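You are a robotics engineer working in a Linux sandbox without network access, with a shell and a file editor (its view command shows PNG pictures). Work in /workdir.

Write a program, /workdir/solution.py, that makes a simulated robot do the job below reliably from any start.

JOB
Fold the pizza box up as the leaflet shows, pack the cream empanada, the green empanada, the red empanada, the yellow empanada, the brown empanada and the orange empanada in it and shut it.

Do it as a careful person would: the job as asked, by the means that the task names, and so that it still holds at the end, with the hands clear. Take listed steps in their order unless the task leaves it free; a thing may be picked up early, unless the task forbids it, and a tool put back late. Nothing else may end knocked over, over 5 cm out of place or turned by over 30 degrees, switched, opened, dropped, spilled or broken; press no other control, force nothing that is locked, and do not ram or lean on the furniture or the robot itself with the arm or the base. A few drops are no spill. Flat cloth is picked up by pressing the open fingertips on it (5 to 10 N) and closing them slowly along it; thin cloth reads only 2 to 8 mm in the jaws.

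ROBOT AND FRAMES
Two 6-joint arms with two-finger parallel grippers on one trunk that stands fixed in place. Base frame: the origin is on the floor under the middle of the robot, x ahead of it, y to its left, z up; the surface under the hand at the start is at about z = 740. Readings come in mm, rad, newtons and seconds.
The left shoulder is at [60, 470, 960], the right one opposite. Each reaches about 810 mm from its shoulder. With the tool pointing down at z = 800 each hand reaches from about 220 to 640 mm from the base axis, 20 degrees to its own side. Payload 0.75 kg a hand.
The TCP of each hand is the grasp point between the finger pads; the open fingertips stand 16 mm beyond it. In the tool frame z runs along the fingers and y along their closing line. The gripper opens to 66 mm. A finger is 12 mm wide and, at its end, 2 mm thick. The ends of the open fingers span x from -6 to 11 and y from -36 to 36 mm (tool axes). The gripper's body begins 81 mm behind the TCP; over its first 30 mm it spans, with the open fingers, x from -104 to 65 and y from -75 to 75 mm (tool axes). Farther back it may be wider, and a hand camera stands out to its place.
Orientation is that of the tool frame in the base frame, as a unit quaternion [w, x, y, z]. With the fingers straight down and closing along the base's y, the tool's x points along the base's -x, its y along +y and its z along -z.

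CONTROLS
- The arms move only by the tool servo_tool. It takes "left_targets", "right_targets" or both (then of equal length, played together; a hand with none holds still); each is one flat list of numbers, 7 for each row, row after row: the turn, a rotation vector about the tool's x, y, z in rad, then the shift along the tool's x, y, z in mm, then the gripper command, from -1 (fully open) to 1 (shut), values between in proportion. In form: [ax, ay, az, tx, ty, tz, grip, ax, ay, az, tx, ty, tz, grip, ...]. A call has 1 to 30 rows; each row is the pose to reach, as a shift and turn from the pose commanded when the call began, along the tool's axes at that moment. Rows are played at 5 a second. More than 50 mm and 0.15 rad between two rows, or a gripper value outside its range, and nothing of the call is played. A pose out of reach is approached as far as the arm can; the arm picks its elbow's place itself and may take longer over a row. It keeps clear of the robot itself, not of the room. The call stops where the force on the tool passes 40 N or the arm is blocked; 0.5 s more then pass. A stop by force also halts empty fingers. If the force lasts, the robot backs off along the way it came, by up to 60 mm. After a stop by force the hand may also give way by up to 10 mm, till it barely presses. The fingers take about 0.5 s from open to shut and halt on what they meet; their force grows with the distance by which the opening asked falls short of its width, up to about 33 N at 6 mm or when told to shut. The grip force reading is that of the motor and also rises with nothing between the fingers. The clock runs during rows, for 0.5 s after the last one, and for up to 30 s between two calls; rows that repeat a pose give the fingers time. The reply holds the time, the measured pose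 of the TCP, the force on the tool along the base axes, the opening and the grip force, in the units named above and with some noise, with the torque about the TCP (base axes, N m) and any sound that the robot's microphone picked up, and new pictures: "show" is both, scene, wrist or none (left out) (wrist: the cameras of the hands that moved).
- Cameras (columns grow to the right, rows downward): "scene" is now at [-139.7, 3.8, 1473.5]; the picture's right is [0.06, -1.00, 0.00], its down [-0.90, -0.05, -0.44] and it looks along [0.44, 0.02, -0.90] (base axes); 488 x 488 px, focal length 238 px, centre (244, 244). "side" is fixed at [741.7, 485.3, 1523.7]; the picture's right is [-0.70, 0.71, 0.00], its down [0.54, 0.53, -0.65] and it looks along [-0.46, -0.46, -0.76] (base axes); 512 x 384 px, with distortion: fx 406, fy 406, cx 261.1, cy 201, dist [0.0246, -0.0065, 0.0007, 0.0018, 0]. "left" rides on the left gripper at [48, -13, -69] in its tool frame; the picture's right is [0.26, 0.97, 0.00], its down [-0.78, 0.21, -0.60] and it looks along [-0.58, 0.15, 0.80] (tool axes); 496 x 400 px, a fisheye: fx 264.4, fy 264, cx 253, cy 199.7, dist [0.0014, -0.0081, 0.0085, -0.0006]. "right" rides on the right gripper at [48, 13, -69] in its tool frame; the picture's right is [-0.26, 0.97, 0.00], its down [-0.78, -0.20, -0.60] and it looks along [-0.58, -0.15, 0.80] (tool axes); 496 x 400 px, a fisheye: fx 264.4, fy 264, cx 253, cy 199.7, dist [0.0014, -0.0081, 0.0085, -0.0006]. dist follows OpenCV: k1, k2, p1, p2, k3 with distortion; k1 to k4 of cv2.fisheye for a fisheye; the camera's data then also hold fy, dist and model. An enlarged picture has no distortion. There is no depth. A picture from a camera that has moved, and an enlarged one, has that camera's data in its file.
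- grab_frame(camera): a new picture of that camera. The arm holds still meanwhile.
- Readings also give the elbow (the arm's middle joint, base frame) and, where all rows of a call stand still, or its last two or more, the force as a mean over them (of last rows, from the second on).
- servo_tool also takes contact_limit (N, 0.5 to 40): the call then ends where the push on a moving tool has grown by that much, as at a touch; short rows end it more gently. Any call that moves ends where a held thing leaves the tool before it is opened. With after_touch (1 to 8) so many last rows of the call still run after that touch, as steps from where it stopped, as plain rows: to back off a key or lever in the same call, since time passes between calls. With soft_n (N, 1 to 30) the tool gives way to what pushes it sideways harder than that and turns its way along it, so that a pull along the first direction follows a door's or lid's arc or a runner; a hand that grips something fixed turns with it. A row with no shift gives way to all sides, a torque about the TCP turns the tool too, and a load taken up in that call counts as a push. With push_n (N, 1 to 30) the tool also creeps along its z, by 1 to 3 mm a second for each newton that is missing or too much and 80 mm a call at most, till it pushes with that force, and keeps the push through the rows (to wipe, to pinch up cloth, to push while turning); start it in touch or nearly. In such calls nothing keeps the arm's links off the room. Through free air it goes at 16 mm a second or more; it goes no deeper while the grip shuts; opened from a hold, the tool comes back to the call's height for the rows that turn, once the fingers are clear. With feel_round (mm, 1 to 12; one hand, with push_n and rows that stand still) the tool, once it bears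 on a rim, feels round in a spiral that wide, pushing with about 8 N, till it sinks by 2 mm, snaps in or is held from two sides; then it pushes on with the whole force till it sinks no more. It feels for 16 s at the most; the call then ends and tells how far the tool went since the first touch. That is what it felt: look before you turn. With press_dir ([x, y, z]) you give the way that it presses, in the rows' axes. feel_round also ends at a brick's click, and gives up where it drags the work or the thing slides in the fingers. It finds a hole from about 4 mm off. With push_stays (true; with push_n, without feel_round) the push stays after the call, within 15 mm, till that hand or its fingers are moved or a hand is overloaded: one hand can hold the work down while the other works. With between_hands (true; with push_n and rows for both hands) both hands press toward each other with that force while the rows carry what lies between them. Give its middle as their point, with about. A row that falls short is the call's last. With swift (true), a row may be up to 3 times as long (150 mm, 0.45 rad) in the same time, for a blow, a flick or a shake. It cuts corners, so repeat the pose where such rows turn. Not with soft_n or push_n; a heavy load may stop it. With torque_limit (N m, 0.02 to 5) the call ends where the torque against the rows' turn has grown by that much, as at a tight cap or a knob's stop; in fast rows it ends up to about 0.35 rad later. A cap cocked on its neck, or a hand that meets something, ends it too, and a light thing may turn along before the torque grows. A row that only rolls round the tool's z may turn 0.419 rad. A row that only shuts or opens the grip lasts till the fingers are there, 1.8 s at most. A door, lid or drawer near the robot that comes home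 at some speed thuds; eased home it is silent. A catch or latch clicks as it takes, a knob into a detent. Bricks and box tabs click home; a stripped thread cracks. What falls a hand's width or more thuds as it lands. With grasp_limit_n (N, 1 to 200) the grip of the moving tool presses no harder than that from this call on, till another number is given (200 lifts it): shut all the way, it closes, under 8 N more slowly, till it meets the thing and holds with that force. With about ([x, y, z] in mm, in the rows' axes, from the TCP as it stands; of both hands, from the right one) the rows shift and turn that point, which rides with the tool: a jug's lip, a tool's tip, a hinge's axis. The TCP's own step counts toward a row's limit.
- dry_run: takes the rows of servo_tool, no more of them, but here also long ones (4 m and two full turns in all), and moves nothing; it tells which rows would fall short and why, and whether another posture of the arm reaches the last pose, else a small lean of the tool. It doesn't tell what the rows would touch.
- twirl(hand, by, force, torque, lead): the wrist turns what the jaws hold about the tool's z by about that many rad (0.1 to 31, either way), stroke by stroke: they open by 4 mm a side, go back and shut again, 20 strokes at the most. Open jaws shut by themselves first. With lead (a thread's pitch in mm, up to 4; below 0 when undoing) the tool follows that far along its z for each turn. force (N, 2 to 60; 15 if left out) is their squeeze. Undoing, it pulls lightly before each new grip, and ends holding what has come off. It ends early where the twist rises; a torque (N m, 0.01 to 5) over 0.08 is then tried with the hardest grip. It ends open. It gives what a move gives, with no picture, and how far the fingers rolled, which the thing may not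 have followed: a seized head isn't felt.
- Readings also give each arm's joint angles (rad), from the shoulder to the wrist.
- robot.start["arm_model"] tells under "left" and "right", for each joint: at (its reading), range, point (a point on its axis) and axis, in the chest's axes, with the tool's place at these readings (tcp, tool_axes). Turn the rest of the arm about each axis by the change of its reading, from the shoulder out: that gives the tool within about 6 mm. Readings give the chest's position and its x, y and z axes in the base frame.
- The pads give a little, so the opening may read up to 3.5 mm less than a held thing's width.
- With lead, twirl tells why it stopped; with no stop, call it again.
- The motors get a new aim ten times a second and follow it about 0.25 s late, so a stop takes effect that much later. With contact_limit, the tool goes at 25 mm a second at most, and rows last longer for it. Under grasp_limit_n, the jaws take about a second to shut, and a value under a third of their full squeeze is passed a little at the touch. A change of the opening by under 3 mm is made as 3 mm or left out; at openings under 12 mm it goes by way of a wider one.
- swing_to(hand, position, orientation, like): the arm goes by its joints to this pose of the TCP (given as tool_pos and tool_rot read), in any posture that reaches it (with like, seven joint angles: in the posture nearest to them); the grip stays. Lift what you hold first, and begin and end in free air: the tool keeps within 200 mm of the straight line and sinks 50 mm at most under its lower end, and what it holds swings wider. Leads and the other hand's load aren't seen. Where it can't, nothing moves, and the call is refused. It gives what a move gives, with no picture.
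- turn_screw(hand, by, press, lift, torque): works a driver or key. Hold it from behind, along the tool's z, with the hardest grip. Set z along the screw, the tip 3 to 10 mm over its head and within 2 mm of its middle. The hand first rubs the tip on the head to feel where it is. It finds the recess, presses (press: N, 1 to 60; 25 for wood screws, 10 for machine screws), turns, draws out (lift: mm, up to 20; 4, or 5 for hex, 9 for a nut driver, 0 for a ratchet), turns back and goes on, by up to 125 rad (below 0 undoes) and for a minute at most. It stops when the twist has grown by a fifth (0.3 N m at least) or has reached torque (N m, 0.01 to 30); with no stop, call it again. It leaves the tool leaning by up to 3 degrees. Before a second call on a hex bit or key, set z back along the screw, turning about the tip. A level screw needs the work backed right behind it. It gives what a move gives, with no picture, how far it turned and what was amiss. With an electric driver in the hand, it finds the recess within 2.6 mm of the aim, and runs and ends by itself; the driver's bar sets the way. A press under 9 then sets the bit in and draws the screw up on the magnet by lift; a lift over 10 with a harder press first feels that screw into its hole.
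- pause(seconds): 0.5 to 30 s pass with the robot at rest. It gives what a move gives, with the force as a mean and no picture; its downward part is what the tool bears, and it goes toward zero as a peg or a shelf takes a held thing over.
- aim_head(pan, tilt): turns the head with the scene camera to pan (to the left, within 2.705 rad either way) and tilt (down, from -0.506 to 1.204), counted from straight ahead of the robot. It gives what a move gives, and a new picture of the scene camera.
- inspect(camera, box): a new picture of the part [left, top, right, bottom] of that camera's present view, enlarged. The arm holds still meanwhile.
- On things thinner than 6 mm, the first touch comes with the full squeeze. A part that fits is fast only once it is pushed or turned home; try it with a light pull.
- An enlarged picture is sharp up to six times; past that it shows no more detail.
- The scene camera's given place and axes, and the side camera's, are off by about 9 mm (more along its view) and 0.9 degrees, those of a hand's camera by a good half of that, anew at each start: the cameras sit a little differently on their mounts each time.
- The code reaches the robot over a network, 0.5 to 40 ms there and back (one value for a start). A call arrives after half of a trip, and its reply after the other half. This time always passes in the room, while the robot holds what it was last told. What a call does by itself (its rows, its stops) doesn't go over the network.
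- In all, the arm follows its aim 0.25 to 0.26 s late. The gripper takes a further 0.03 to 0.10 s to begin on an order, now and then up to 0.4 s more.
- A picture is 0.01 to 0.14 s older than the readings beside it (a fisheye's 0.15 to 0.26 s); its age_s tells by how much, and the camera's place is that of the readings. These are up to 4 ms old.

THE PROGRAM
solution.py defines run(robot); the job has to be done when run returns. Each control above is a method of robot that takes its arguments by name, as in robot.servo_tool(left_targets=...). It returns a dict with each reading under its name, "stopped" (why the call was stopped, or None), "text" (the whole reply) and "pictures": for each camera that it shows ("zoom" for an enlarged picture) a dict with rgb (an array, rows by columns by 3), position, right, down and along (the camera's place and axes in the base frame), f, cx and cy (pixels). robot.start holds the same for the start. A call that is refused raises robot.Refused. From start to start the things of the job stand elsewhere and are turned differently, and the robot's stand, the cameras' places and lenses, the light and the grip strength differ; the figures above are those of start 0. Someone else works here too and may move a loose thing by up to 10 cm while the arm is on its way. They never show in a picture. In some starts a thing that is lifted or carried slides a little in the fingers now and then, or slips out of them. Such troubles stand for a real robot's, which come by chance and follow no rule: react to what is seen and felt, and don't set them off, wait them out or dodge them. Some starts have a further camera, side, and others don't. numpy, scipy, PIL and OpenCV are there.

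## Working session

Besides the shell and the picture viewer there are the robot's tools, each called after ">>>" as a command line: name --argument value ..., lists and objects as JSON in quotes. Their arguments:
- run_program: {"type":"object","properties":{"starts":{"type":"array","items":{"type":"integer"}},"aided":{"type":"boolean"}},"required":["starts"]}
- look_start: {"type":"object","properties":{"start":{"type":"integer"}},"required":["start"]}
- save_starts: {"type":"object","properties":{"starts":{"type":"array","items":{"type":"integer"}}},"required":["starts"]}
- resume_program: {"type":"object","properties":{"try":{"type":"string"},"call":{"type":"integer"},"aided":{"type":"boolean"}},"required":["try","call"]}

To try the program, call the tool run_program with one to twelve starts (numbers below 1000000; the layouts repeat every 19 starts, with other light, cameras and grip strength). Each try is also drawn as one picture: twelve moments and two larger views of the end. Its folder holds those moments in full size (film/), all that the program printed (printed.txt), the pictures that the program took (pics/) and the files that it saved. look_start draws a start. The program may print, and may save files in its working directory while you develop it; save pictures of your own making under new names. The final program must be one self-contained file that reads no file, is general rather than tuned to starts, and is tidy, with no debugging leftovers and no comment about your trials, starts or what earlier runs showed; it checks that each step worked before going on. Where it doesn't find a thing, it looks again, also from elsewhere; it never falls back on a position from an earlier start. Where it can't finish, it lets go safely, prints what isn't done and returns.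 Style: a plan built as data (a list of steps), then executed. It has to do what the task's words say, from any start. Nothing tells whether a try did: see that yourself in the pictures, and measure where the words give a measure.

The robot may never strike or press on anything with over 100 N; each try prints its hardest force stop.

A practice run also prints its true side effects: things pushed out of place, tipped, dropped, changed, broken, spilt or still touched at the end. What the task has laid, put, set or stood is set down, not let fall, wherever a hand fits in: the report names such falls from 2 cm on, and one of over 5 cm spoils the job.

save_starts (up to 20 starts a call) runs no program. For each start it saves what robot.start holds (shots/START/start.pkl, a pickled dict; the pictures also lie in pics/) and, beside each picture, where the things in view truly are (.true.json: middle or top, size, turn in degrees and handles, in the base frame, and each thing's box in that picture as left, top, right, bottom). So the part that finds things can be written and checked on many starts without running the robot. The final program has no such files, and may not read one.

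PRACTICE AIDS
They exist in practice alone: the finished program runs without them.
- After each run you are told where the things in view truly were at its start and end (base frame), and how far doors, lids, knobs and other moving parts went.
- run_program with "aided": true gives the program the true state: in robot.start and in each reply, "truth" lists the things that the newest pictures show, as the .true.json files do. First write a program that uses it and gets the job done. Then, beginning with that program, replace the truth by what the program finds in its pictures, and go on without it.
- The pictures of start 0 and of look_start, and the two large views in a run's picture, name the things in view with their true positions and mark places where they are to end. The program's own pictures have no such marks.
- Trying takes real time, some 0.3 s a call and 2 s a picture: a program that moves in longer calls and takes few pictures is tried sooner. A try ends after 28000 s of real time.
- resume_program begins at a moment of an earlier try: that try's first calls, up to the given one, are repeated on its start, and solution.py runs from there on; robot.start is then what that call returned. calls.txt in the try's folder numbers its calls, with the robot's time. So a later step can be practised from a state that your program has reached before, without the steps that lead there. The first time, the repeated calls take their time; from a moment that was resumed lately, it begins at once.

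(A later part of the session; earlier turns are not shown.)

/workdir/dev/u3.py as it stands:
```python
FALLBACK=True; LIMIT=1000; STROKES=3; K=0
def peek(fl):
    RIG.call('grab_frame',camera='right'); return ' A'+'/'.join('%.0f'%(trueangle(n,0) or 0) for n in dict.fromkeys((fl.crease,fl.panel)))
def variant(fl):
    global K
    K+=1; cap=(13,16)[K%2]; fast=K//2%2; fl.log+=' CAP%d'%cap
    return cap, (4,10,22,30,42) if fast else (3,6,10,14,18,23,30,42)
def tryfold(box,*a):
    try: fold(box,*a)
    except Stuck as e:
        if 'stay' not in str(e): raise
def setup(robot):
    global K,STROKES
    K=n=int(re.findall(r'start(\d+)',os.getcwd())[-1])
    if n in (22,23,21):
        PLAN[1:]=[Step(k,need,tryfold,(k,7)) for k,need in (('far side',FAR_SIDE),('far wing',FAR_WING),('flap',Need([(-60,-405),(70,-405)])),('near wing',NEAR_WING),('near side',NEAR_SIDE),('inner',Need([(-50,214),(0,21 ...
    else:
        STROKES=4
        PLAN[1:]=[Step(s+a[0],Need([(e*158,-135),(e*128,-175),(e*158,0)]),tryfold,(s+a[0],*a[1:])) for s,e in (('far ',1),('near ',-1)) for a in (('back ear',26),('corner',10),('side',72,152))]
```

```bash
cd /workdir && wc -l src/*.py dev/hooks.py dev/u1.py dev/u3.py && cat src/a_arm.py
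```

```text
  295 src/a_arm.py
  274 src/b_see.py
  237 src/c_box.py
  287 src/d_fold.py
  294 src/e_lock.py
  100 src/f_pack.py
   60 src/g_plan.py
  126 dev/hooks.py
    1 dev/u1.py
   19 dev/u3.py
 1693 total
import collections
import functools
import itertools
import re

import cv2
import numpy as np
from scipy.ndimage import distance_transform_edt, map_coordinates
from scipy.spatial.transform import Rotation

# ---------------------------------------------------------------- geometry (mm, degrees)

X, Y, Z = np.eye(3)
DOWN = np.diag([-1., 1., -1.])
TIP = np.array([5.4, 0, 16])
OPEN = 66
TABLE = 740
CARD = 3


class Stuck(Exception):
    """A step that could not be done."""


def vec(*v): return np.array(v, float)
def norm(v, axis=-1): return np.linalg.norm(v, axis=axis)
def unit(v): return np.asarray(v, float) / norm(v)
def sind(d): return np.sin(np.radians(d))
def cosd(d): return np.cos(np.radians(d))
def bearing(v): return np.degrees(np.arctan2(v[1], v[0]))
def wrap(d): return (d + 180) % 360 - 180
def expr(v): return Rotation.from_rotvec(np.asarray(v, float)).as_matrix()
def logr(R): return Rotation.from_matrix(R).as_rotvec()
def turn(axis, d): return expr(unit(axis) * np.radians(d))
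def rx(d): return turn(X, d)
def ry(d): return turn(Y, d)
def rz(d): return turn(Z, d)
def floats(v): return [float(x) for x in v]
def first(items): return items[0]
def last(items): return items[-1]


class Pose:
    """Place and turn of the TCP, the opening, the opening to ask for, and the wrench the hand is to exert."""

    def __init__(self, p, R, w, load=np.zeros(6), jaw=None):
        self.p, self.R, self.w, self.load = np.array(p, float), R, w, load
        self.jaw = w if jaw is None else jaw

    def tip(self, finger=0):
        return self.p + self.R @ (TIP + Y * finger * self.w / 2)

    def clears_platform(self):
        x, _, z = (self.p + BODY @ self.R.T).T
        return ((x > PLATFORM_X) | (z > PLATFORM_Z)).all()

    def moved(self, shift):
        return Pose(self.p + shift, self.R, self.w, self.load, self.jaw)

    def blend(self, other, t):
        def mix(a, b): return a + (b - a) * t
        return Pose(mix(self.p, other.p), self.R @ expr(logr(self.R.T @ other.R) * t), mix(self.w, other.w),
                    mix(self.load, other.load), mix(self.jaw, other.jaw))


class Site:
    """A level frame in which a hand's poses are given; tilt makes up for the error in that hand's reading."""

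    def __init__(self, origin=np.zeros(3), axes=np.eye(3), tilt=np.eye(3)):
        self.origin, self.axes, self.tilt = origin, axes, tilt

    def sub(self, at, way=0):
        return Site(self.world(at), self.axes @ rz(way), self.tilt)

    def world(self, at):
        return self.origin + self.axes @ np.asarray(at, float)

    def local(self, point):
        return (point - self.origin) @ self.axes

    def pose(self, at, R, w, finger=0, force=(0, 0, 0), moment=(0, 0, 0), jaw=None):
        """The pose that has one fingertip (or, for finger 0, the middle between the tips) at a place."""
        R = self.tilt @ self.axes @ R
        lever, force = R @ (TIP + Y * finger * w / 2), self.axes @ force
        load = np.r_[force, np.cross(lever / 1000, force) + self.axes @ moment]
        return Pose(self.world(at) - lever, R, w, load, jaw)


ROOM = Site()

# ---------------------------------------------------------------- arms

JOINTS = [0, 1, 3, 4, 5, 6]
SPRING = vec(68, 330, 190, 70, 80, 25)              # N m per rad
STICK = vec(3.7, 11.3, 9.5, 5, 3, 8) / 1000         # rad that a joint lags by its friction
SAG = vec(0, 36, 20, 50, 45, 0) / 1000              # rad per metre of lever under the hand's weight

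BODY = np.array([(x, y, z) for z in (-81, -111) for x, y in ((-104, 0), (65, 0), (0, 75), (0, -75))])
PLATFORM_X, PLATFORM_Z = 185, 865
PARK = {'left': vec(330, 400, 1030), 'right': vec(300, -620, 1050)}


class Arm:
    """One arm. Its orders lead the wanted poses by what the soft joints will give."""

    def __init__(self, rig, name):
        self.rig, self.name = rig, name
        model, chest = rig.arm_model[name], np.array(rig.last['chest position'])
        self.axes = [unit(model['axis'][j]) for j in JOINTS]
        self.points = [chest + model['point'][j] for j in JOINTS]
        self.rest, self.limits = np.array(model['at'])[JOINTS], np.array(model['range'])[JOINTS]
        self.tcp, self.frame = chest + model['tcp'], Rotation.from_matrix(np.array(model['tool_axes']).T).as_matrix()
        self.length, self.hand = norm(np.diff(np.array(self.points)[[1, 2, 4]], axis=0)).sum(), norm(self.tcp - self.points[4])
        self.lag, self.lead, self.stick = np.zeros(6), np.zeros(6), 1
        self.mount, self.mount_merit = np.zeros(3), -1
        self.error, self.errors = np.zeros(6), []
        self.goal = self.now()
        self.sync()

    def read(self, key): return self.rig.last[f'{self.name}_{key}']
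    def joints(self): return np.array(self.read('joint angles'))[JOINTS]
    def force(self): return np.array(self.read('wrist_force'))
    def grip(self): return self.read('finger_force')

    def now(self):
        w, x, y, z = self.read('tool_rot')
        return Pose(self.read('tool_pos'), Rotation.from_quat([x, y, z, w]).as_matrix(), self.read('width'))

    def view(self):
        self.rig.call('pause', seconds=.6)
        picture = self.rig.call('grab_frame', camera=self.name)['pictures'][self.name]
        if self.mount_merit < .42 and self.now().w > OPEN - 3:
            self.mount, self.mount_merit = max((self.mount, self.mount_merit), mount_error(View(picture), self.now()), key=last)
        return View(picture, self.now().R @ self.mount)

    def note_error(self, error):
        self.error = error
        self.errors.append((self.goal, error))

    def likely_error(self):
        """The shift and turn by which this hand's reading was off in poses like the present one."""
        weights = [.02 + np.exp(-2 * norm(logr(pose.R.T @ self.goal.R)) ** 2 - (norm(pose.p - self.goal.p) / 200) ** 2)
                   for pose, _ in self.errors]
        return np.average([error for _, error in self.errors], 0, weights) if weights else self.error

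    def sync(self):
        now = self.now()
        self.order = Pose(now.p + self.lead[:3] * 1000, expr(self.lead[3:]) @ now.R, now.w, jaw=self.goal.jaw)

    def forward(self, q):
        R, t, joints = np.eye(3), np.zeros(3), []
        for axis, point, angle in zip(self.axes, self.points, q - self.rest):
            a, p = R @ axis, R @ point + t
            Q = expr(a * angle)
            R, t = Q @ R, Q @ (t - p) + p
            joints.append((a, p))
        tcp, (axes, points) = R @ self.tcp + t, np.moveaxis(joints, 1, 0)
        return tcp, R @ self.frame, np.c_[np.cross(axes, tcp - points) / 1000, axes].T

    def solve(self, pose, q):
        for _ in range(25):
            p, R, J = self.forward(q)
            error = np.r_[(pose.p - p) / 1000, logr(pose.R @ R.T)]
            if np.abs(error).max() < 5e-5:
                break
            step = J.T @ np.linalg.solve(J @ J.T + 1e-6 * np.eye(6), error)
            q = q + step * min(1, .4 / np.abs(step).max())
        return q, J, np.abs(error).max() < 1e-3

    def ease(self, poses):
        """How far (rad) the joints stay from their ends along these poses, and the posture for the first."""
        if max(norm(pose.p - self.hand * pose.R[:, 2] - self.points[1]) for pose in poses) > self.length:
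            return -9, None
        q = vec(np.radians(bearing(poses[0].p - self.points[0])), .3, 1.4, 0, 1.4, 0)
        q[5] = np.radians(bearing(self.forward(q)[1].T @ poses[0].R[:, 0]))
        path = []
        for pose in poses:
            q, _, reached = self.solve(pose, q)
            if not reached:
                return -9, None
            path.append(q)
        path = np.array(path)
        path[:, 5] -= 2 * np.pi * np.round((path[:, 5].max() + path[:, 5].min()) / 4 / np.pi)
        return min((path - self.limits[:, 0]).min(), (self.limits[:, 1] - path).min(), np.abs(path[:, 4]).min()), path[0]

    def travel(self, pose, posture=None):
        """Goes to a pose in free air, over all that stands on the table and with the wrist wound as in this posture."""
        posture, here = self.ease([pose])[1] if posture is None else posture, self.goal
        if posture is None:
            raise Stuck(f'the {self.name} hand does not reach that far')
        if np.abs(posture - self.joints())[[3, 5]].max() > 1.2 or norm(pose.p - here.p) > 130:
            start, end = (Pose((*at.p[:2], max(at.p[2], self.rig.overhead)), at.R, OPEN) for at in (here, pose))
            if start.p[2] > here.p[2] + 10:
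                self.go(start, step=45, free=True)
            x, y, z, w = Rotation.from_matrix(end.R).as_quat()
            self.rig.call('swing_to', hand=self.name, position=floats(end.p), orientation=floats((w, x, y, z)),
                          like=floats(np.insert(posture, 2, 0)))
            self.order = self.goal = Pose(end.p, end.R, self.goal.w, jaw=self.goal.jaw)
            self.lag, self.stick = np.zeros(6), 1
        self.go(pose, step=40, free=True, grasp_limit_n=200)

    def park(self):
        if norm(self.goal.p - PARK[self.name]) > 30:
            self.travel(Pose(PARK[self.name], DOWN, OPEN))

    def withdraw(self):
        """Lets go and backs out along the fingers from wherever the hand is."""
        now, self.stick = self.now(), 1
        if now.p[2] < self.rig.overhead - 10:
            w = min(now.w + 14, OPEN)
            self.go(Pose(now.p, now.R, w), Pose(now.p - 80 * now.R[:, 2], now.R, w), step=12, rows=3, free=True)

    def follow(self, poses):
        """The Jacobian and the joints' lag at each of these poses."""
        (q, J, _), lag = self.solve(self.goal, self.joints()), self.lag
        states = [(J, lag)]
        for pose in poses:
            after, J, _ = self.solve(pose, q)
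            lag, q = np.clip(lag + (after - q) / .002, -1, 1), after
            states.append((J, lag))
        return states

    def rub(self, *poses):
        """The force that the joints' friction adds to the reading: now, or after these poses."""
        J, lag = self.follow(poses)[-1]
        return -np.linalg.solve(J.T, SPRING * STICK * self.stick * lag)[:3]

    def go(self, *way, step=30., turn_step=5., rows=1, jaw_step=25., free=False, carrying=False, **options):
        """Moves through the poses; free says that the hand ends in free air. Returns why it stopped, if it did."""
        poses = []
        for a, b in zip((self.goal, *way), way):
            n = int(np.ceil(max(rows, norm(b.p - a.p) / step, np.degrees(norm(logr(a.R.T @ b.R))) / turn_step,
                                abs(b.jaw - a.jaw) / jaw_step, norm(b.load - a.load) / 10)))
            poses += [a.blend(b, (i + 1) / n) for i in range(n)]
        orders, before = [], self.order
        for pose, (J, self.lag) in zip(poses, self.follow(poses)[1:]):
            self.lead = J @ (STICK * self.stick * self.lag + SAG * J[2] + J.T @ pose.load / SPRING)
            order = Pose(pose.p + self.lead[:3] * 1000, expr(self.lead[3:]) @ pose.R, pose.w, jaw=pose.jaw)
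            n = 1 + int(max(norm(order.p - before.p) / 48, norm(logr(before.R.T @ order.R)) / .145))
            orders += [(before.blend(order, (i + 1) / n), pose) for i in range(n)]
            before = order
        while orders:
            part, base = orders[:30], self.order
            flat = [v for o, _ in part for v in (*logr(base.R.T @ o.R), *(o.p - base.p) @ base.R, np.clip(1 - o.jaw / 33, -1, 1))]
            reply = self.rig.call('servo_tool', **{self.name + '_targets': floats(flat)}, **options)
            row = re.search(r'stopped in row (\d+)', reply['text'])
            played = int(row[1]) if row else len(part)
            (self.order, self.goal), orders = part[played - 1], orders[played:]
            if 'commanded pose is now the measured' in reply['text'] or 'out of reach' in reply['text']:
                now = self.now()
                self.lead, self.goal = np.zeros(6), Pose(now.p, now.R, now.w, jaw=self.goal.jaw)
                self.sync()
                return reply['stopped'] or 'out of reach'
            if reply['stopped'] and (carrying or 'held thing' not in reply['text']):
                return reply['stopped']
        if free:
            self.sync()
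        return None

    def touch(self, pose, depth=30):
        """Lowers the hand from this pose till it no longer follows; returns the pose at the height where it rests."""
        light = Pose(pose.p, pose.R, pose.w, jaw=pose.jaw)
        self.go(light)
        for down in range(5, depth + 6, 5):
            before = self.now().p[2]
            if self.go(light.moved(-Z * down), rows=2) or (before - self.now().p[2] < 2 and self.force()[2] > 5):
                return pose.moved(Z * (self.now().p[2] - pose.p[2]))
        raise Stuck('the fingers met nothing')

    def bear(self, pose, rounds=5):
        """Goes to a loaded pose and corrects the load till the reading shows its downward force."""
        wanted, scale = -pose.load[2], .85
        for _ in range(rounds):
            if self.go(Pose(pose.p, pose.R, pose.w, pose.load * scale, pose.jaw), rows=2, carrying=True):
                return False
            missing = min(wanted - self.force()[2], 37 - norm(self.force()))
            if missing < 2.5:
                return True
            scale += min(missing, 12) / wanted
        return False


class Rig:
    def __init__(self, robot):
        self.robot, self.last, self.arm_model = robot, robot.start, robot.start['arm_model']
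        self.arms = self.left, self.right = Arm(self, 'left'), Arm(self, 'right')
        self.clicks, self.overhead = 0, TABLE + 150

    def call(self, tool, **arguments):
        reply = getattr(self.robot, tool)(**arguments)
        if 'right_tool_pos' in reply:
            self.last = reply
        self.clicks += sum(line.count('click') for line in reply['text'].splitlines() if line.startswith('heard'))
        return reply
```

```bash
cd /workdir && cat src/d_fold.py && cat dev/u3.py dev/u1.py
```

```text
# ---------------------------------------------------------------- raising a flap that lies on the table

# name: the crease, the panel whose edge the finger works on, and a point of that edge
FLAPS = {'flap': ('flap', 'flap', (0, -398)), 'inner': ('top', 'inner', (0, 207.3)), 'front': ('front', 'top', (0, 161.4))}
for _side, _e in (('far ', 1), ('near ', -1)):
    for _name, _crease, _panel, _u, _v in (('side', 'side', 'side', 149, 0), ('wing', 'wing', 'wing', 137, -295),
                                           ('back ear', 'back ear', 'back ear', 128, -158), ('corner', 'side', 'back ear', 148, -138)):
        FLAPS[_side + _name] = (_side + _crease, _side + _panel, (_u * _e, _v))


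class Flap:
    """Folds with one hand: one fingertip holds the card down inside the crease, the other works on the flap's edge."""

    def __init__(self, box, name):
        self.box, self.arm, self.name = box, box.rig.right, name
        self.crease, self.panel, self.edge = FLAPS[name]
        self.way, self.raised, self.tall = PANELS[self.crease][2], 0, 35 * (name == 'front')
        self.locate()
        self.home, choices = None, []
        for self.inner, self.cant in itertools.product((1, -1), (9, -9, 20, -20)):
            poses = [self.pose(0, lean, 46) for lean in range(-10, 47, 7)]
            ease, posture = self.arm.ease(poses)
            choices.append((min(ease, .35) + .01 * ease - .003 * abs(self.cant) - .2 * (not poses[0].clears_platform()),
                            self.inner, self.cant, posture))
        ease, self.inner, self.cant, self.posture = max(choices, key=first)
        if ease < -.3:
            raise Stuck(f'the {name} is out of reach')

    def locate(self):
        """Finds the place on the crease that lies across from the edge's point; returns the angle at which that point stands."""
        (R, t), way = panel_frames(self.box.angles)[self.panel], rz(self.way)
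        edge = R @ vec(*self.edge, -CARD / 2) + t
        out, _, rise = (edge - vec(*PANELS[self.crease][1], -CARD / 2)) @ way
        self.place, self.width = (edge - out * way[:, 0])[:2], np.hypot(out, rise)
        self.site = self.at_crease()
        return bearing((out, rise))

    def at_crease(self):
        return self.box.site_for(self.arm).sub((*self.place, 0), self.way)

    def attitude(self, lean):
        """The tool is canted and skewed a little so that the lowest corner of the outer finger leads."""
        return ry(-lean) @ rz(-9 * np.sign(self.cant)) @ rx(self.cant) @ rz(90 * self.inner) @ DOWN

    def pose(self, inside, lean, w, press=0, pull=0, moment=0, jaw=None, z=0):
        return self.site.pose((-inside, 0, z + 5 * abs(sind(self.cant))), self.attitude(lean), w, self.inner,
                              (-pull, 0, -press), (0, -moment, 0), jaw)

    def sight(self):
        """Returns the angle at which the flap's edge stands."""
        self.box.sight(self.arm, self.place, rz(self.way) @ self.attitude(0), self.posture, 170 + self.raised / 2)
        angle = self.locate()
        self.home = self.box.site.origin if self.home is None else self.home
        return angle

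    def hover(self, inside, z):
        self.arm.go(self.pose(inside, 0, OPEN, z=z + self.raised + self.tall), free=True)
        if not self.box.look(self.arm, (3, 3, 2, .7, .7, .5), .36):
            raise Stuck('the box is not where it was')
        self.site = self.at_crease()

    def settle(self, pose):
        """Takes the place where the inner fingertip has come to rest as the place that this pose meant."""
        shift = self.arm.now().tip(self.inner) - pose.tip(self.inner)
        self.site.origin, self.arm.goal = self.site.origin + shift, pose.moved(shift)

    def land(self, inside, lean):
        self.arm.go(self.pose(inside, lean, OPEN, z=7), free=True)
        self.arm.stick = .5
        self.press_down(inside, lean, OPEN)

    def press_down(self, inside, lean, w):
        for z in range(0, -18, -3):
            self.arm.go(self.pose(inside, lean, w, 13, z=z), step=5)
            if self.arm.force()[2] > 8:
                break
        self.settle(self.pose(inside, lean, w, 13))

    def lean(self):
        across = (self.arm.now().R[:, 1] * -self.inner) @ self.site.tilt @ self.site.axes
        return bearing(across[::2]) - bearing((self.attitude(0)[:, 1] * -self.inner)[::2])

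    def share(self):
        """The part of the hand's push that the inner fingertip bears."""
        force, moment = self.arm.force() @ self.site.axes, self.arm.read('moment') @ self.site.axes
        return .5 + (1000 * moment[1] + TIP[2] * force[0]) / max(force[2], 10) / self.arm.now().w

    def catch(self, inside):
        """Slides the outer fingertip over the table till it pushes the blank, then sets the inner one down; returns the lean."""
        arm = self.arm

        def sliding(out, lean=-10, z=0, press=0, pull=0):
            return self.pose(inside - out, lean, OPEN, press, pull, -press * OPEN / 1000, z=z - CARD - OPEN * sind(lean))
        arm.go(sliding(9, z=7), free=True)
        arm.stick = .5
        for z in range(0, -18, -3):
            arm.go(sliding(9, z=z, press=8), step=5)
            if arm.force()[2] > 6:
                break
        self.site.origin[2] += arm.now().p[2] - sliding(9).p[2]
        arm.go(sliding(9, press=7, pull=5), sliding(-6, press=7, pull=5), step=4)
        self.settle(sliding(-6, press=7))
        self.log = 'c'  # DEV
        arm.go(sliding(-6, -7, press=16), rows=2)
        for lean in np.arange(-5, 3, .7):
            arm.go(self.pose(inside + 6, lean, OPEN, 30, moment=-.8), rows=2)
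            if self.share() > .45:
                break
        self.log += ' %.1f:%.2f' % (lean, self.share())  # DEV
        self.settle(self.pose(inside, lean, OPEN, 30, moment=-.8))
        return lean

    def stroke(self, angle):
        """Pinches the flap's edge and rolls the hand inward, so that the edge is carried up on the pad."""
        arm, n = self.arm, self.width
        rise, inside = n * sind(angle), OPEN - n * cosd(angle)

        def span(roll):
            return inside * cosd(roll) + np.sqrt(max(n * n - (rise + inside * sind(roll)) ** 2, 1)) - 2 * sind(roll)

        def rolled(roll, squeeze=14):
            w = span(roll) + slack
            return self.pose(inside + min(roll, 12 + roll / 4), level + roll, w, press, min(2 * roll, 12), min(.4, roll / 5 - .8), w - squeeze)
        self.hover(inside - 9, 25 + rise)
        level = self.catch(inside)
        press, done, slack = 30, 0, -1
        CAP, ROLLS = variant(self)  # DEV
        arm.go(rolled(0, 5), rows=4, grasp_limit_n=11)
        self.log += ' w%.0f g%.0f F%.0f,%.0f' % (arm.now().w, arm.grip(), *(arm.force() @ self.site.axes)[::2])  # DEV
        for roll in ROLLS:
            force = (arm.force() - arm.rub() + arm.rub(rolled(done), rolled(roll))) @ self.site.axes
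            press += np.clip(30 - force[2], -8, 7 if done < 5 else 3)
            slack = arm.now().w - span(done)
            stopped = arm.go(*map(rolled, np.linspace(done + .3, roll, 3)), jaw_step=70, grasp_limit_n=min(CAP, 9 + roll) if roll < 25 else 11)
            self.log += ' |%.0f w%.0f g%.0f F%.0f,%.0f%s' % (roll, arm.now().w - span(roll), arm.grip(), *(arm.force() @ self.site.axes)[::2], peek(self))  # DEV
            if stopped or arm.grip() < 3 or ('corner' in self.name and roll > 27):
                break
            done = roll
        self.let_go(inside)

    def flatten(self, angle, end):
        """Closes the jaws over a flap that stands high enough to slide up the pad."""
        n = self.width
        inside = 60 - n * cosd(angle) - angle / 15
        flat = end > 170 and inside > n + 4.5
        inside = min(n + 7 if flat else 38, inside)
        self.hover(inside, 16 + n * sind(angle))
        self.land(inside, 0)
        self.log = ''  # DEV
        self.press_over(inside, angle, min(end, 155 if flat else 165), flat)
        self.let_go(inside)

    def press_over(self, inside, angle, end, flat=False):
        """Closes the jaws and leans in, so that the outer pad lays the flap over; flat presses it right down."""
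        arm, n, base, way = self.arm, self.width, self.site.origin, []
        drift = .15 * self.site.axes[:, 0]
        for fold in np.linspace(angle, end, 21):
            lean = np.clip(fold - 45, 0, 42) if self.tall else np.clip((fold - 65) * .8, 0, 40)
            lean = max(lean, min(.6 * (fold - angle), 1.3 * (46 - angle), 20))
            self.site.origin = base + drift * lean
            on_edge = n * sind(fold - lean) > inside * sind(lean) and fold - lean < 90
            w = inside * cosd(lean) + n * cosd(fold - lean) if on_edge else 0
            w = min(max(w, inside * sind(fold) / sind(fold - lean) * (fold - lean > 45)), OPEN)
            way.append(self.pose(inside, lean, w - 3 * (fold < 80), 22, 8))
        stopped = arm.go(*way, grasp_limit_n=200)
        self.log += 'flatten to %.0f d%.0f w%.0f/%.0f g%.0f F%.0f,%.0f' % (end, inside, arm.now().w, arm.goal.w, arm.grip(), *(arm.force() @ self.site.axes)[::2])  # DEV
        for lean in (25, 15, 5) if flat and (not stopped or 'held thing' in stopped) else ():
            self.site.origin = base + drift * lean
            arm.go(self.pose(inside, lean, 21, 24, 3))

    def let_go(self, inside):
        """Opens the jaws, slides the blank back to where it lay at first and lifts the hand."""
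        arm, lean = self.arm, self.lean()
        self.settle(self.pose(inside, lean, arm.now().w, 11, jaw=arm.goal.jaw))
        arm.stick, lean = 1, max(lean, 25) if arm.now().w < 30 else lean
        way = [self.pose(inside, lean, min(OPEN, arm.now().w + 15), 11), self.pose(inside, 10, OPEN, 11)]
        self.site.origin = vec(*(self.at_crease().origin + self.home - self.box.site.origin)[:2], self.site.origin[2]) + 3 * self.site.axes[:, 0]
        arm.go(*way, self.pose(inside, 6, OPEN, 11, -4), self.pose(inside, 0, OPEN, z=3),
               self.pose(inside, 0, OPEN, z=self.width + 15 + self.raised + self.tall), step=18, jaw_step=7, turn_step=7, free=True, grasp_limit_n=200)


def fold(box, name, wanted, end=0):
    """Bends a flap over as far as the end angle, again and again till it stays at the wanted one."""
    flap = Flap(box, name)
    angle = flap.sight()
    for _ in range(STROKES):
        if (box.angles[flap.crease] if 'corner' in name else angle) > wanted:
            return
        low = angle < 24 or not end
        for crease in {flap.crease, flap.panel}:
            box.doubts[crease] = (max(box.angles[crease] - 20, 0), min(box.angles[crease] + (44 if low else 76), 115))
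        if name == 'front':
            box.doubts.update(top=(0, 24), inner=(40, 110))
        if 'side' in name and not low:
            box.doubts[name.replace('side', 'back ear')] = (0, 70)
        if low:
            flap.stroke(angle)
        else:
            flap.flatten(angle, end)
        before, angle = angle, flap.sight()
        log(name, flap.log, '=> %.0f' % angle, brief())  # DEV
        if before > wanted - 8 and end:
            end += 8
    if (box.angles[flap.crease] if 'corner' in name else angle) <= wanted:
        raise Stuck(f'the {name} does not stay up')


# ---------------------------------------------------------------- turning an ear in

class Ear:
    """One fingertip holds the floor down beside the side wall; the other sweeps the ear round its upright crease.

    The sweep and the way back are given as the direction from the one fingertip to the other, and the opening."""

    ANCHOR = vec(85, 65, 0)
    SWEEP = ((30, 66), (50, 66), (70, 66), (85, 60), (100, 50), (110, 39), (120, 28), (126, 18), (130, 9))
    BACK = ((115, 35), (85, 66))

    def __init__(self, box, name):
        self.box, self.arm, self.name, self.side = box, box.rig.right, name, PANELS[name][0]
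        self.mirror = vec(1 if 'far' in name else -1, 1 if 'front' in name else -1, 1)
        self.anchor, self.site, choices = self.ANCHOR * self.mirror, box.site_for(self.arm), []
        for self.inner in (1, -1):
            ease, posture = self.arm.ease([self.pose(*to) for to in self.SWEEP])
            facing = self.attitude(30)[:, 0] @ (self.mirror * Y)
            choices.append((min(ease, .3) + .1 * facing, self.inner, posture))
        _, self.inner, self.posture = max(choices, key=first)

    def attitude(self, way, lean=7):
        return rz(bearing(rz(way)[:, 0] * self.mirror)) @ ry(-lean) @ rz(90 * self.inner) @ DOWN

    def pose(self, way, w, press=0, z=0):
        return self.site.pose(self.anchor + Z * z, self.attitude(way), w, self.inner, (0, 0, -press))

    def sight(self):
        self.site = self.box.sight(self.arm, self.anchor[:2], self.attitude(60, 0), self.posture)
        return self.box.angles[self.name]

    def path(self, angle):
        return self.SWEEP[0 if angle < 15 else 1 if angle < 35 else 2:]

    def sweep(self, angle):
        arm, way = self.arm, self.path(angle)
        arm.go(self.pose(*way[0], z=70), free=True)
        if not self.box.look(arm):
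            raise Stuck('the box is not where it was')
        self.site = self.box.site_for(arm)
        self.box.doubts[self.name] = (max(angle - 20, 0), 116)
        self.box.doubt(self.side, 8, 8)
        arm.go(self.pose(*way[0], z=7), free=True)
        for z in range(0, -15, -3):
            arm.go(self.pose(*way[0], 12, z), step=5)
            if arm.force()[2] > 8:
                break
        shift = arm.now().tip(self.inner) - self.pose(*way[0]).tip(self.inner)
        self.site.origin = self.site.origin + shift
        arm.goal = self.pose(*way[0], 12)
        arm.go(*(self.pose(*to, 21) for to in way), jaw_step=4.5, turn_step=4.5)
        self.log = 'land %s w%.0f g%.0f F%s' % (shift @ self.site.axes, arm.now().w, arm.grip(), np.round(arm.force() @ self.site.axes))  # DEV
        arm.go(*(self.pose(*to, 15) for to in self.BACK), *(self.pose(*self.BACK[-1], z=z) for z in (4, 80)), jaw_step=8, free=True)


class Tuck(Ear):
    """Folds a turned-in ear flat against its wall; the holding fingertip stands beyond the ear's end."""

    ANCHOR = vec(39, 86, 0)
    SWEEP = [(bearing(v), norm(v)) for v in (vec(62.4 - (39.5 + a / 27) * sind(a), 17.1 + (39.5 + a / 27) * cosd(a))
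                                             for a in range(40, 180, 15))]
    BACK = SWEEP[8:1:-2]

    def path(self, angle):
        return self.SWEEP


def turn_in(box, method, name, wanted):
    ear = method(box, name)
    angle = ear.sight()
    for _ in range(3):
        if angle > wanted:
            return
        ear.sweep(angle)
        angle = ear.sight()
        log(name, ear.log, '=> %.0f' % angle)  # DEV
    if angle <= wanted:
        raise Stuck(f'the {name} does not stay in')
FALLBACK=True; LIMIT=1000; STROKES=3; K=0
def peek(fl):
    RIG.call('grab_frame',camera='right'); return ' A'+'/'.join('%.0f'%(trueangle(n,0) or 0) for n in dict.fromkeys((fl.crease,fl.panel)))
def variant(fl):
    global K
    K+=1; cap=(13,16)[K%2]; fast=K//2%2; fl.log+=' CAP%d'%cap
    return cap, (4,10,22,30,42) if fast else (3,6,10,14,18,23,30,42)
def tryfold(box,*a):
    try: fold(box,*a)
    except Stuck as e:
        if 'stay' not in str(e): raise
def setup(robot):
    global K,STROKES
    K=n=int(re.findall(r'start(\d+)',os.getcwd())[-1])
    if n in (22,23,21):
        PLAN[1:]=[Step(k,need,tryfold,(k,7)) for k,need in (('far side',FAR_SIDE),('far wing',FAR_WING),('flap',Need([(-60,-405),(70,-405)])),('near wing',NEAR_WING),('near side',NEAR_SIDE),('inner',Need([(-50,214),(0,214)])))]
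    else:
        STROKES=4
        PLAN[1:]=[Step(s+a[0],Need([(e*158,-135),(e*128,-175),(e*158,0)]),tryfold,(s+a[0],*a[1:])) for s,e in (('far ',1),('near ',-1)) for a in (('back ear',26),('corner',10),('side',72,152))]
FALLBACK=True; LIMIT=2700; TRACE=('roll','back wall','shut')
```

```bash
cd /workdir && cat src/b_see.py
```

```text
# ---------------------------------------------------------------- the blank: origin on its floor, y toward the front wall

# name: parent, a point of the crease, the way out from the crease, outline
PANELS = {
    'floor': (None, None, None, [(-101.4, -106.6), (101.4, -106.6), (101.4, 106.6), (-101.4, 106.6)]),
    'front': ('floor', (0, 106.6), 90, [(102, 106.6), (102, 154.7), (-102, 154.7), (-102, 106.6)]),
    'top': ('front', (0, 154.7), 90, [(99, 154.7), (99, 161.4), (-99, 161.4), (-99, 154.7)]),
    'inner': ('top', (0, 161.4), 90, [(99, 161.4), (96.5, 207.3), (-96.5, 207.3), (-99, 161.4)]),
    'back': ('floor', (0, -106.6), -90, [(102, -106.6), (102, -155), (-102, -155), (-102, -106.6)]),
    'lid': ('back', (0, -155), -90, [(97, -155), (97, -358), (-97, -358), (-97, -155)]),
    'flap': ('lid', (0, -358), -90, [(92.5, -358), (81, -398), (-81, -398), (-92.5, -358)]),
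}
for _side, _e in (('far', 1), ('near', -1)):
    for _name, _parent, _point, _way, _outline in (
            ('side', 'floor', (101.4, 0), 90 - 90 * _e, [(101.4, 103.1), (149, 103.1), (149, -103.1), (101.4, -103.1)]),
            ('front ear', _side + ' side', (0, 103.1), 90, [(105, 103.1), (105, 163), (138, 163), (148, 142), (148, 103.1)]),
            ('back ear', _side + ' side', (0, -103.1), -90, [(105, -103.1), (105, -158), (138, -158), (148, -139), (148, -103.1)]),
            ('wing', 'lid', (97, 0), 90 - 90 * _e, [(97, -161), (114, -171), (137, -204), (137, -337), (97, -351)])):
        PANELS[f'{_side} {_name}'] = (_parent, (_point[0] * _e, _point[1]), _way, [(x * _e, y) for x, y in _outline])


def panel_frames(angles):
    """The turn and shift that take each panel from the flat blank to its folded place."""
    frames = {'floor': (np.eye(3), np.zeros(3))}
    for name, (parent, point, way, _) in PANELS.items():
        if parent:
            (R, t), Q, p = frames[parent], turn(rz(way) @ -Y, angles.get(name, 0)), vec(*point, -CARD / 2)
            frames[name] = (R @ Q, R @ (p - Q @ p) + t)
    return frames


def lineage(name):
    return [name] + lineage(PANELS[name][0]) if name else []


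def blank_pieces():
    """The creases, cut edges and slots in short pieces: the panel of each, the one across it, its middle and its run."""
    lines = [('floor', 'floor', (37.5 * e, 100), (74.5 * e, 100)) for e in (1, -1)]
    for name, (parent, _, _, outline) in PANELS.items():
        if parent:
            lines.append((parent, name, outline[-1], outline[0]))
            for a, b in zip(outline, outline[1:]):
                middle = (vec(*a) + b) / 2
                if not any(p == name and abs((middle - q) @ rz(way)[:2, 0]) < .1 for p, q, way, _ in PANELS.values()):
                    lines.append((name, name, a, b))
    pieces = []
    for owner, other, a, b in lines:
        a, b = vec(*a, -CARD / 2), vec(*b, -CARD / 2)
        n = int(round(norm(b - a) / 12))
        pieces += [(owner, other, a + (b - a) * (i + .5) / n, (b - a) / n) for i in range(n)]
    return (np.array(column) for column in zip(*pieces))


OWNERS, OTHERS, MIDDLES, RUNS = blank_pieces()


def folded_pieces(frames):
    R, t = (np.array([frames[name][k] for name in OWNERS]) for k in (0, 1))
    return np.einsum('nij,nj->ni', R, MIDDLES) + t, np.einsum('nij,nj->ni', R, RUNS)


def hidden(points, eye, frames):
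    """Which of the pieces lie behind another panel."""
    result = np.zeros(len(points), bool)
    for name, (R, t) in frames.items():
        a, e = ((p - t) @ R + Z * CARD / 2 for p in (points, eye))
        k = a[:, 2] / (a[:, 2] - e[2] + 1e-9)
        outline = np.array(PANELS[name][3])
        run, to = np.roll(outline, -1, 0) - outline, (a + (e - a) * k[:, None])[:, None, :2] - outline
        side = run[:, 0] * to[..., 1] - run[:, 1] * to[..., 0]
        result |= (k * norm(e - a) > 2) & (k < 1) & ((side > 0).all(1) | (side < 0).all(1)) & (OWNERS != name) & (OTHERS != name)
    return result


# ---------------------------------------------------------------- pictures

WAYS = 16


def blurred(image, width):
    return cv2.GaussianBlur(image, (0, 0), width)


def disc(size):
    return cv2.getStructuringElement(cv2.MORPH_ELLIPSE, (size, size))


class View:
    """A picture whose camera's given place is put right by a turn and a shift."""

    def __init__(self, picture, shift=np.zeros(3), Q=np.eye(3)):
        self.camera, self.rgb = picture, np.ascontiguousarray(picture['rgb'])
        self.R = Q @ Rotation.from_matrix(np.array([picture[k] for k in ('right', 'down', 'along')]).T).as_matrix()
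        self.p = Q @ picture['position'] + shift
        self.log = np.log(self.rgb.astype(np.float32) + 16)

    def pixels(self, points):
        camera = self.camera
        x, y, z = np.moveaxis((points - self.p) @ self.R, -1, 0)
        if camera.get('model') == 'fisheye':
            r = np.hypot(x, y) + 1e-9
            t = np.arctan2(r, z)
            k = t * np.polyval([*camera['dist'][::-1], 1], np.minimum(t * t, 2)) / r
        else:
            k = 1 / np.maximum(z, 1)
        return np.stack([camera['cx'] + camera['f'] * x * k, camera['cy'] + camera.get('fy', camera['f']) * y * k], -1) - .5

    def sample(self, image, points):
        """What the image shows at these points of the room."""
        return cv2.remap(image, self.pixels(points).astype(np.float32), None, cv2.INTER_LINEAR)

    def lit(self):
        """Where the picture is not covered by the black robot."""
        light = blurred(self.rgb.max(2), 1)
        return cv2.morphologyEx((light > .42 * np.percentile(light, 70)).astype(np.float32), cv2.MORPH_CLOSE, disc(9))

    def tones(self):
        """How much lighter, redder and yellower than the table each pixel is."""
        tones = self.log @ np.array([(1 / 3, 1 / 3, 1 / 3), (1, -1, 0), (.5, .5, -1)], np.float32).T
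        return tones - np.median(tones[(tones[..., 2] > np.percentile(tones[..., 2], 90) / 2) & (self.lit > 0)], 0)

    def lines(self):
        """How much each pixel looks like an edge or a crease: by tolerance (1, 2, 4, 8 and 16 pixels) and direction."""
        grey, tint = self.log.mean(2), self.log[..., 0] - self.log[..., 2]
        steps = [np.gradient(blurred(image, width) - blurred(image, 3.5)) for image, width in ((grey * 3.5, .9), (tint * 4, 1.3))]
        dips = [[np.gradient(g) for g in np.gradient(blurred(grey, width) * width ** 2 * gain)] for width, gain in ((1.1, 7), (2.6, 3))]
        responses, (v, u) = [], np.mgrid[-12:13, -12:13]
        for way in np.arange(WAYS) * 180 / WAYS:
            s, c = cosd(way), -sind(way)
            kernel = np.exp(-(u * s - v * c) ** 2 / 60 - (u * c + v * s) ** 2 / .5)
            across = [s * dv + c * du for dv, du in steps] + [s * s * h[0][0] + 2 * s * c * h[0][1] + c * c * h[1][1] for h in dips]
            a, b, fine, wide = (cv2.filter2D(image.astype(np.float32), -1, kernel / kernel.sum()) for image in across)
            responses.append(np.maximum(np.abs(a) + np.abs(b), np.maximum(fine, wide)) ** 2)
        maps = [np.array(responses) / (blurred(cv2.dilate(np.max(responses, 0), disc(9)), 2) + .045 ** 2)]
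        for size in (3, 3, 5, 9, 17):
            maps.append([blurred(cv2.dilate(np.minimum(image, 1), disc(size)), size / 5) for image in maps[-1]])
        return np.maximum(np.array(maps[1:]), .3 * (1 - self.lit))


def mount_error(view, pose):
    """How far the hand camera sits from its given place (tool axes), from the outline of the fingertips."""
    corners = np.array([(14.8, 9.5, -4), (10.5, .3, 15.6), (.3, 0, 16), (-3.5, 0, -4)]) + Y * pose.w / 2
    edges = np.array([np.linspace(a, b, 8)[1:-1] for a, b in zip(corners, corners[1:])])
    edges = pose.p + np.concatenate([edges, edges * (1, -1, 1)]) @ pose.R.T
    at = view.pixels(edges)
    out = (at[:, -1] - at[:, 0])[:, ::-1] * (1, -1)
    within = np.repeat(view.pixels(pose.p + np.array([(6, e * (pose.w / 2 + 1), 6) for e in (1, -1)]) @ pose.R.T), 3, 0)
    out *= (np.sign(((at.mean(1) - within) * out).sum(1)) / norm(out))[:, None]
    best = np.zeros(3)
    for span, count, blur in ((20, 33, 2), (2.5, 21, .8)):
        grey = cv2.GaussianBlur(view.rgb.mean(2).astype(np.float32), (0, 0), blur)
        shifts = best + np.stack(np.meshgrid(*[np.linspace(-span, span, count)] * 3), -1).reshape(-1, 3)
        at = view.pixels(edges - (shifts @ pose.R.T)[:, None, None])
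        inside, outside = (map_coordinates(grey, np.moveaxis(at + e * blur * out[:, None], -1, 0)[::-1], order=1) for e in (-1, 1))
        scores = np.sqrt(np.maximum(outside - inside, 0) / np.percentile(grey, 65)).mean(2)
        best, worst_edge = shifts[scores.mean(1).argmax()], scores[scores.mean(1).argmax()].min()
    return best, worst_edge


class Sketch:
    """The lines of the blank that one camera would see, were the blank at c with the axes B."""

    def __init__(self, view, c, B, angles, without=()):
        frames, eye = panel_frames(angles), (view.p - c) @ B
        middle, run = folded_pieces(frames)
        at, ahead = (view.pixels(c + p @ B.T) for p in (middle, middle + run))
        wanted = np.isin(OWNERS, [name for name in PANELS if not set(lineage(name)) & set(without)])
        self.seen = wanted & ~hidden(middle, eye, frames) & ((at > 4) & (at < vec(*view.lit.shape[::-1]) - 5)).all(1)
        self.view, self.c, self.B, self.angles, self.middle = view, c, B, angles, middle[self.seen]
        self.points, at, along = c + self.middle @ B.T, at[self.seen], (ahead - at)[self.seen]
        self.way = np.round(bearing(along.T) / 180 * WAYS).astype(int) % WAYS
        self.normal = along[:, ::-1] * (-1, 1) / norm(along)[:, None]
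        self.scale = np.maximum(view.camera['f'] / norm(self.middle - eye), .7)
        to = at[:, None] - at
        alike = (np.abs(self.normal @ self.normal.T) > .95) * np.exp(-((to * self.normal).sum(2) / self.scale / 4) ** 2)
        crowd = (alike * np.maximum(1 - np.abs((to * along).sum(2)) / norm(along) ** 2, 0)).sum(0)
        self.weight = np.minimum(norm(along) / self.scale / 12, 1) / crowd

    def read(self, at, tolerance):
        level = np.clip(np.round(np.log2(tolerance * self.scale)).astype(int), 0, 4)
        u, v = np.moveaxis(np.clip(np.round(at).astype(int), 0, np.array(self.view.lit.shape[::-1]) - 1), -1, 0)
        return self.view.lines[level, self.way, v, u]

    def merit(self):
        return self.weight @ (self.read(self.view.pixels(self.points), 1.2) - .33)

    def match(self):
        weight = self.weight * self.view.sample(self.view.lit, self.points[None])[0]
        return weight @ self.read(self.view.pixels(self.points), 1.2) / (weight.sum() + 3)

    def align(self, pivot, loose, sigma, spent, tries, tolerances):
        """Draws the most promising of the tried changes to the picture's lines; returns the one that ends best."""
        bends = np.array([(folded_pieces(panel_frames({**self.angles, name: self.angles.get(name, 0) + 1}))[0][self.seen]
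                           - self.middle) @ self.B.T for name in loose]).reshape(len(loose), *self.points.shape)

        def pixels(changes):
            Q = Rotation.from_rotvec(changes[:, 3:6], degrees=True).as_matrix()
            return self.view.pixels((self.points - pivot + np.tensordot(changes[:, 6:], bends, 1)) @ Q.transpose(0, 2, 1)
                                    + pivot + changes[:, None, :3])

        def merit(changes, tolerance):
            return self.read(pixels(changes), tolerance) @ self.weight - .4 * (((changes + spent) / sigma) ** 2).sum(1)
        J = ((pixels(np.eye(len(sigma))) - self.view.pixels(self.points)) * self.normal).sum(2) / self.scale
        tries = tries[np.argsort(-np.concatenate([merit(part, tolerances[0]) for part in np.array_split(tries, 8)]))[:40]]
        for tolerance in np.repeat(tolerances, 3):
            at = pixels(tries)
            low, middle, high = (self.read(at + self.normal * (e * tolerance * self.scale)[:, None], tolerance) ** 2 for e in (-1.3, 0, 1.3))
            weight = self.weight * (low + middle + high) / (low + middle + high + .3) / (tolerance ** 2 + 2)
            H = (J * weight[:, None]) @ J.T + np.diag(sigma ** -2.)
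            pull = (weight * 1.6 * tolerance * (high - low) / (low + middle + high + .01)) @ J.T - (tries + spent) / sigma ** 2
            tries = tries + np.linalg.solve(H, pull[..., None])[..., 0]
        return tries[merit(tries, tolerances[-1]).argmax()]


def fit_blank(view, c, B, angles, pivot, spread, loose, without=(), count=1200):
    """Moves and folds the model till it matches the picture.

    spread is the doubt in the pose (three shifts, three turns about the pivot), loose that in single creases."""
    sigma = vec(*spread, *loose.values())
    spent, tries = 0 * sigma, np.random.default_rng(0).normal(size=(count, len(sigma))) * sigma
    for tolerances in ((10, 5, 2.5, 1.2)[spread[0] < 8:], (2.5, 1.2)):
        change = Sketch(view, c, B, angles, without).align(pivot, loose, sigma, spent, tries, tolerances)
        spent, tries, Q = spent + change, tries[:16] / np.maximum(sigma, 4), expr(np.radians(change[3:6]))
        c, B = pivot + Q @ (c - pivot) + change[:3], Q @ B
        angles = {**angles, **{name: angles.get(name, 0) + more for name, more in zip(loose, change[6:])}}
    return Sketch(view, c, B, angles, without)


def grid(xs, ys, z):
    return np.stack(np.meshgrid(xs, ys, [z], indexing='ij'), -1)[:, :, 0].astype(float)


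COLOURS = {'cream': (.21, -.09, -.09), 'green': (-.2, -.25, .21), 'red': (-.33, .57, .05),
           'yellow': (.02, -.06, .43), 'brown': (-.36, .19, .19), 'orange': (-.2, .25, .56)}


def spot(view, colour, near, within):
    """The best half moon of this colour about a place: how well it fits, its middle and the way of its straight edge."""
    span = np.arange(-within - 48, within + 49, 2)
    places = grid(near[0] + span, near[1] + span, TABLE + 10)
    alike = np.exp(-(((view.sample(view.tones, places) - COLOURS[colour]) * (.35, 1, 1)) ** 2).sum(2) / .035).astype(np.float32)
    best = (-1, near, 0)
    for way in range(0, 360, 5):
        u, v, _ = np.moveaxis(grid(*[np.arange(-48, 49, 2)] * 2, 0) @ rz(way), -1, 0)
        depth = np.minimum(v + 20.5, 38.5 - np.hypot(u, v + 17))
        inside, ring = np.clip(depth, 0, 2), np.clip(4 - np.abs(depth + 4), 0, 2)
        scores = cv2.matchTemplate(alike, (inside / inside.sum() - ring / ring.sum()).astype(np.float32), cv2.TM_CCORR)
        if scores.max() > best[0]:
            best = (scores.max(), places[24:, 24:][np.unravel_index(scores.argmax(), scores.shape)], way)
    return best


class Table:
    """A map of the bare table top."""

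    CORNER, CELL, NEAR_STRIP = vec(0, -1200), 5, 290

    def __init__(self, view, known):
        places = grid(np.arange(0, 1000, self.CELL), np.arange(-1200, 700, self.CELL), TABLE)
        tones, on_card = view.sample(blurred(view.tones, .7) + 9, places), norm(places - known) < 90
        light, red, yellow = np.moveaxis(tones - np.median(tones[on_card], 0), -1, 0)
        wood = (light > -.3) & (np.abs(red - .3 * yellow + .04) < .1) & (np.abs(yellow) < .2)
        parts = cv2.connectedComponents(cv2.morphologyEx(cv2.medianBlur(wood.astype(np.uint8), 5), cv2.MORPH_OPEN, disc(21)))[1]
        bare = (cv2.dilate((parts == np.bincount(parts[on_card]).argmax()).astype(np.uint8), disc(5)) > 0) & (wood | (parts > 0))
        self.maps = [self.CELL * (distance_transform_edt(part) - distance_transform_edt(~part))
                     for part in (bare, bare | (places[..., 0] < self.NEAR_STRIP))]

    def room(self, points, overhang=False):
        """How far these points are from other things and from the table's edges, but for the near one if they may overhang."""
        return map_coordinates(self.maps[overhang], np.moveaxis((points[..., :2] - self.CORNER) / self.CELL, -1, 0), order=1, mode='nearest')
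```

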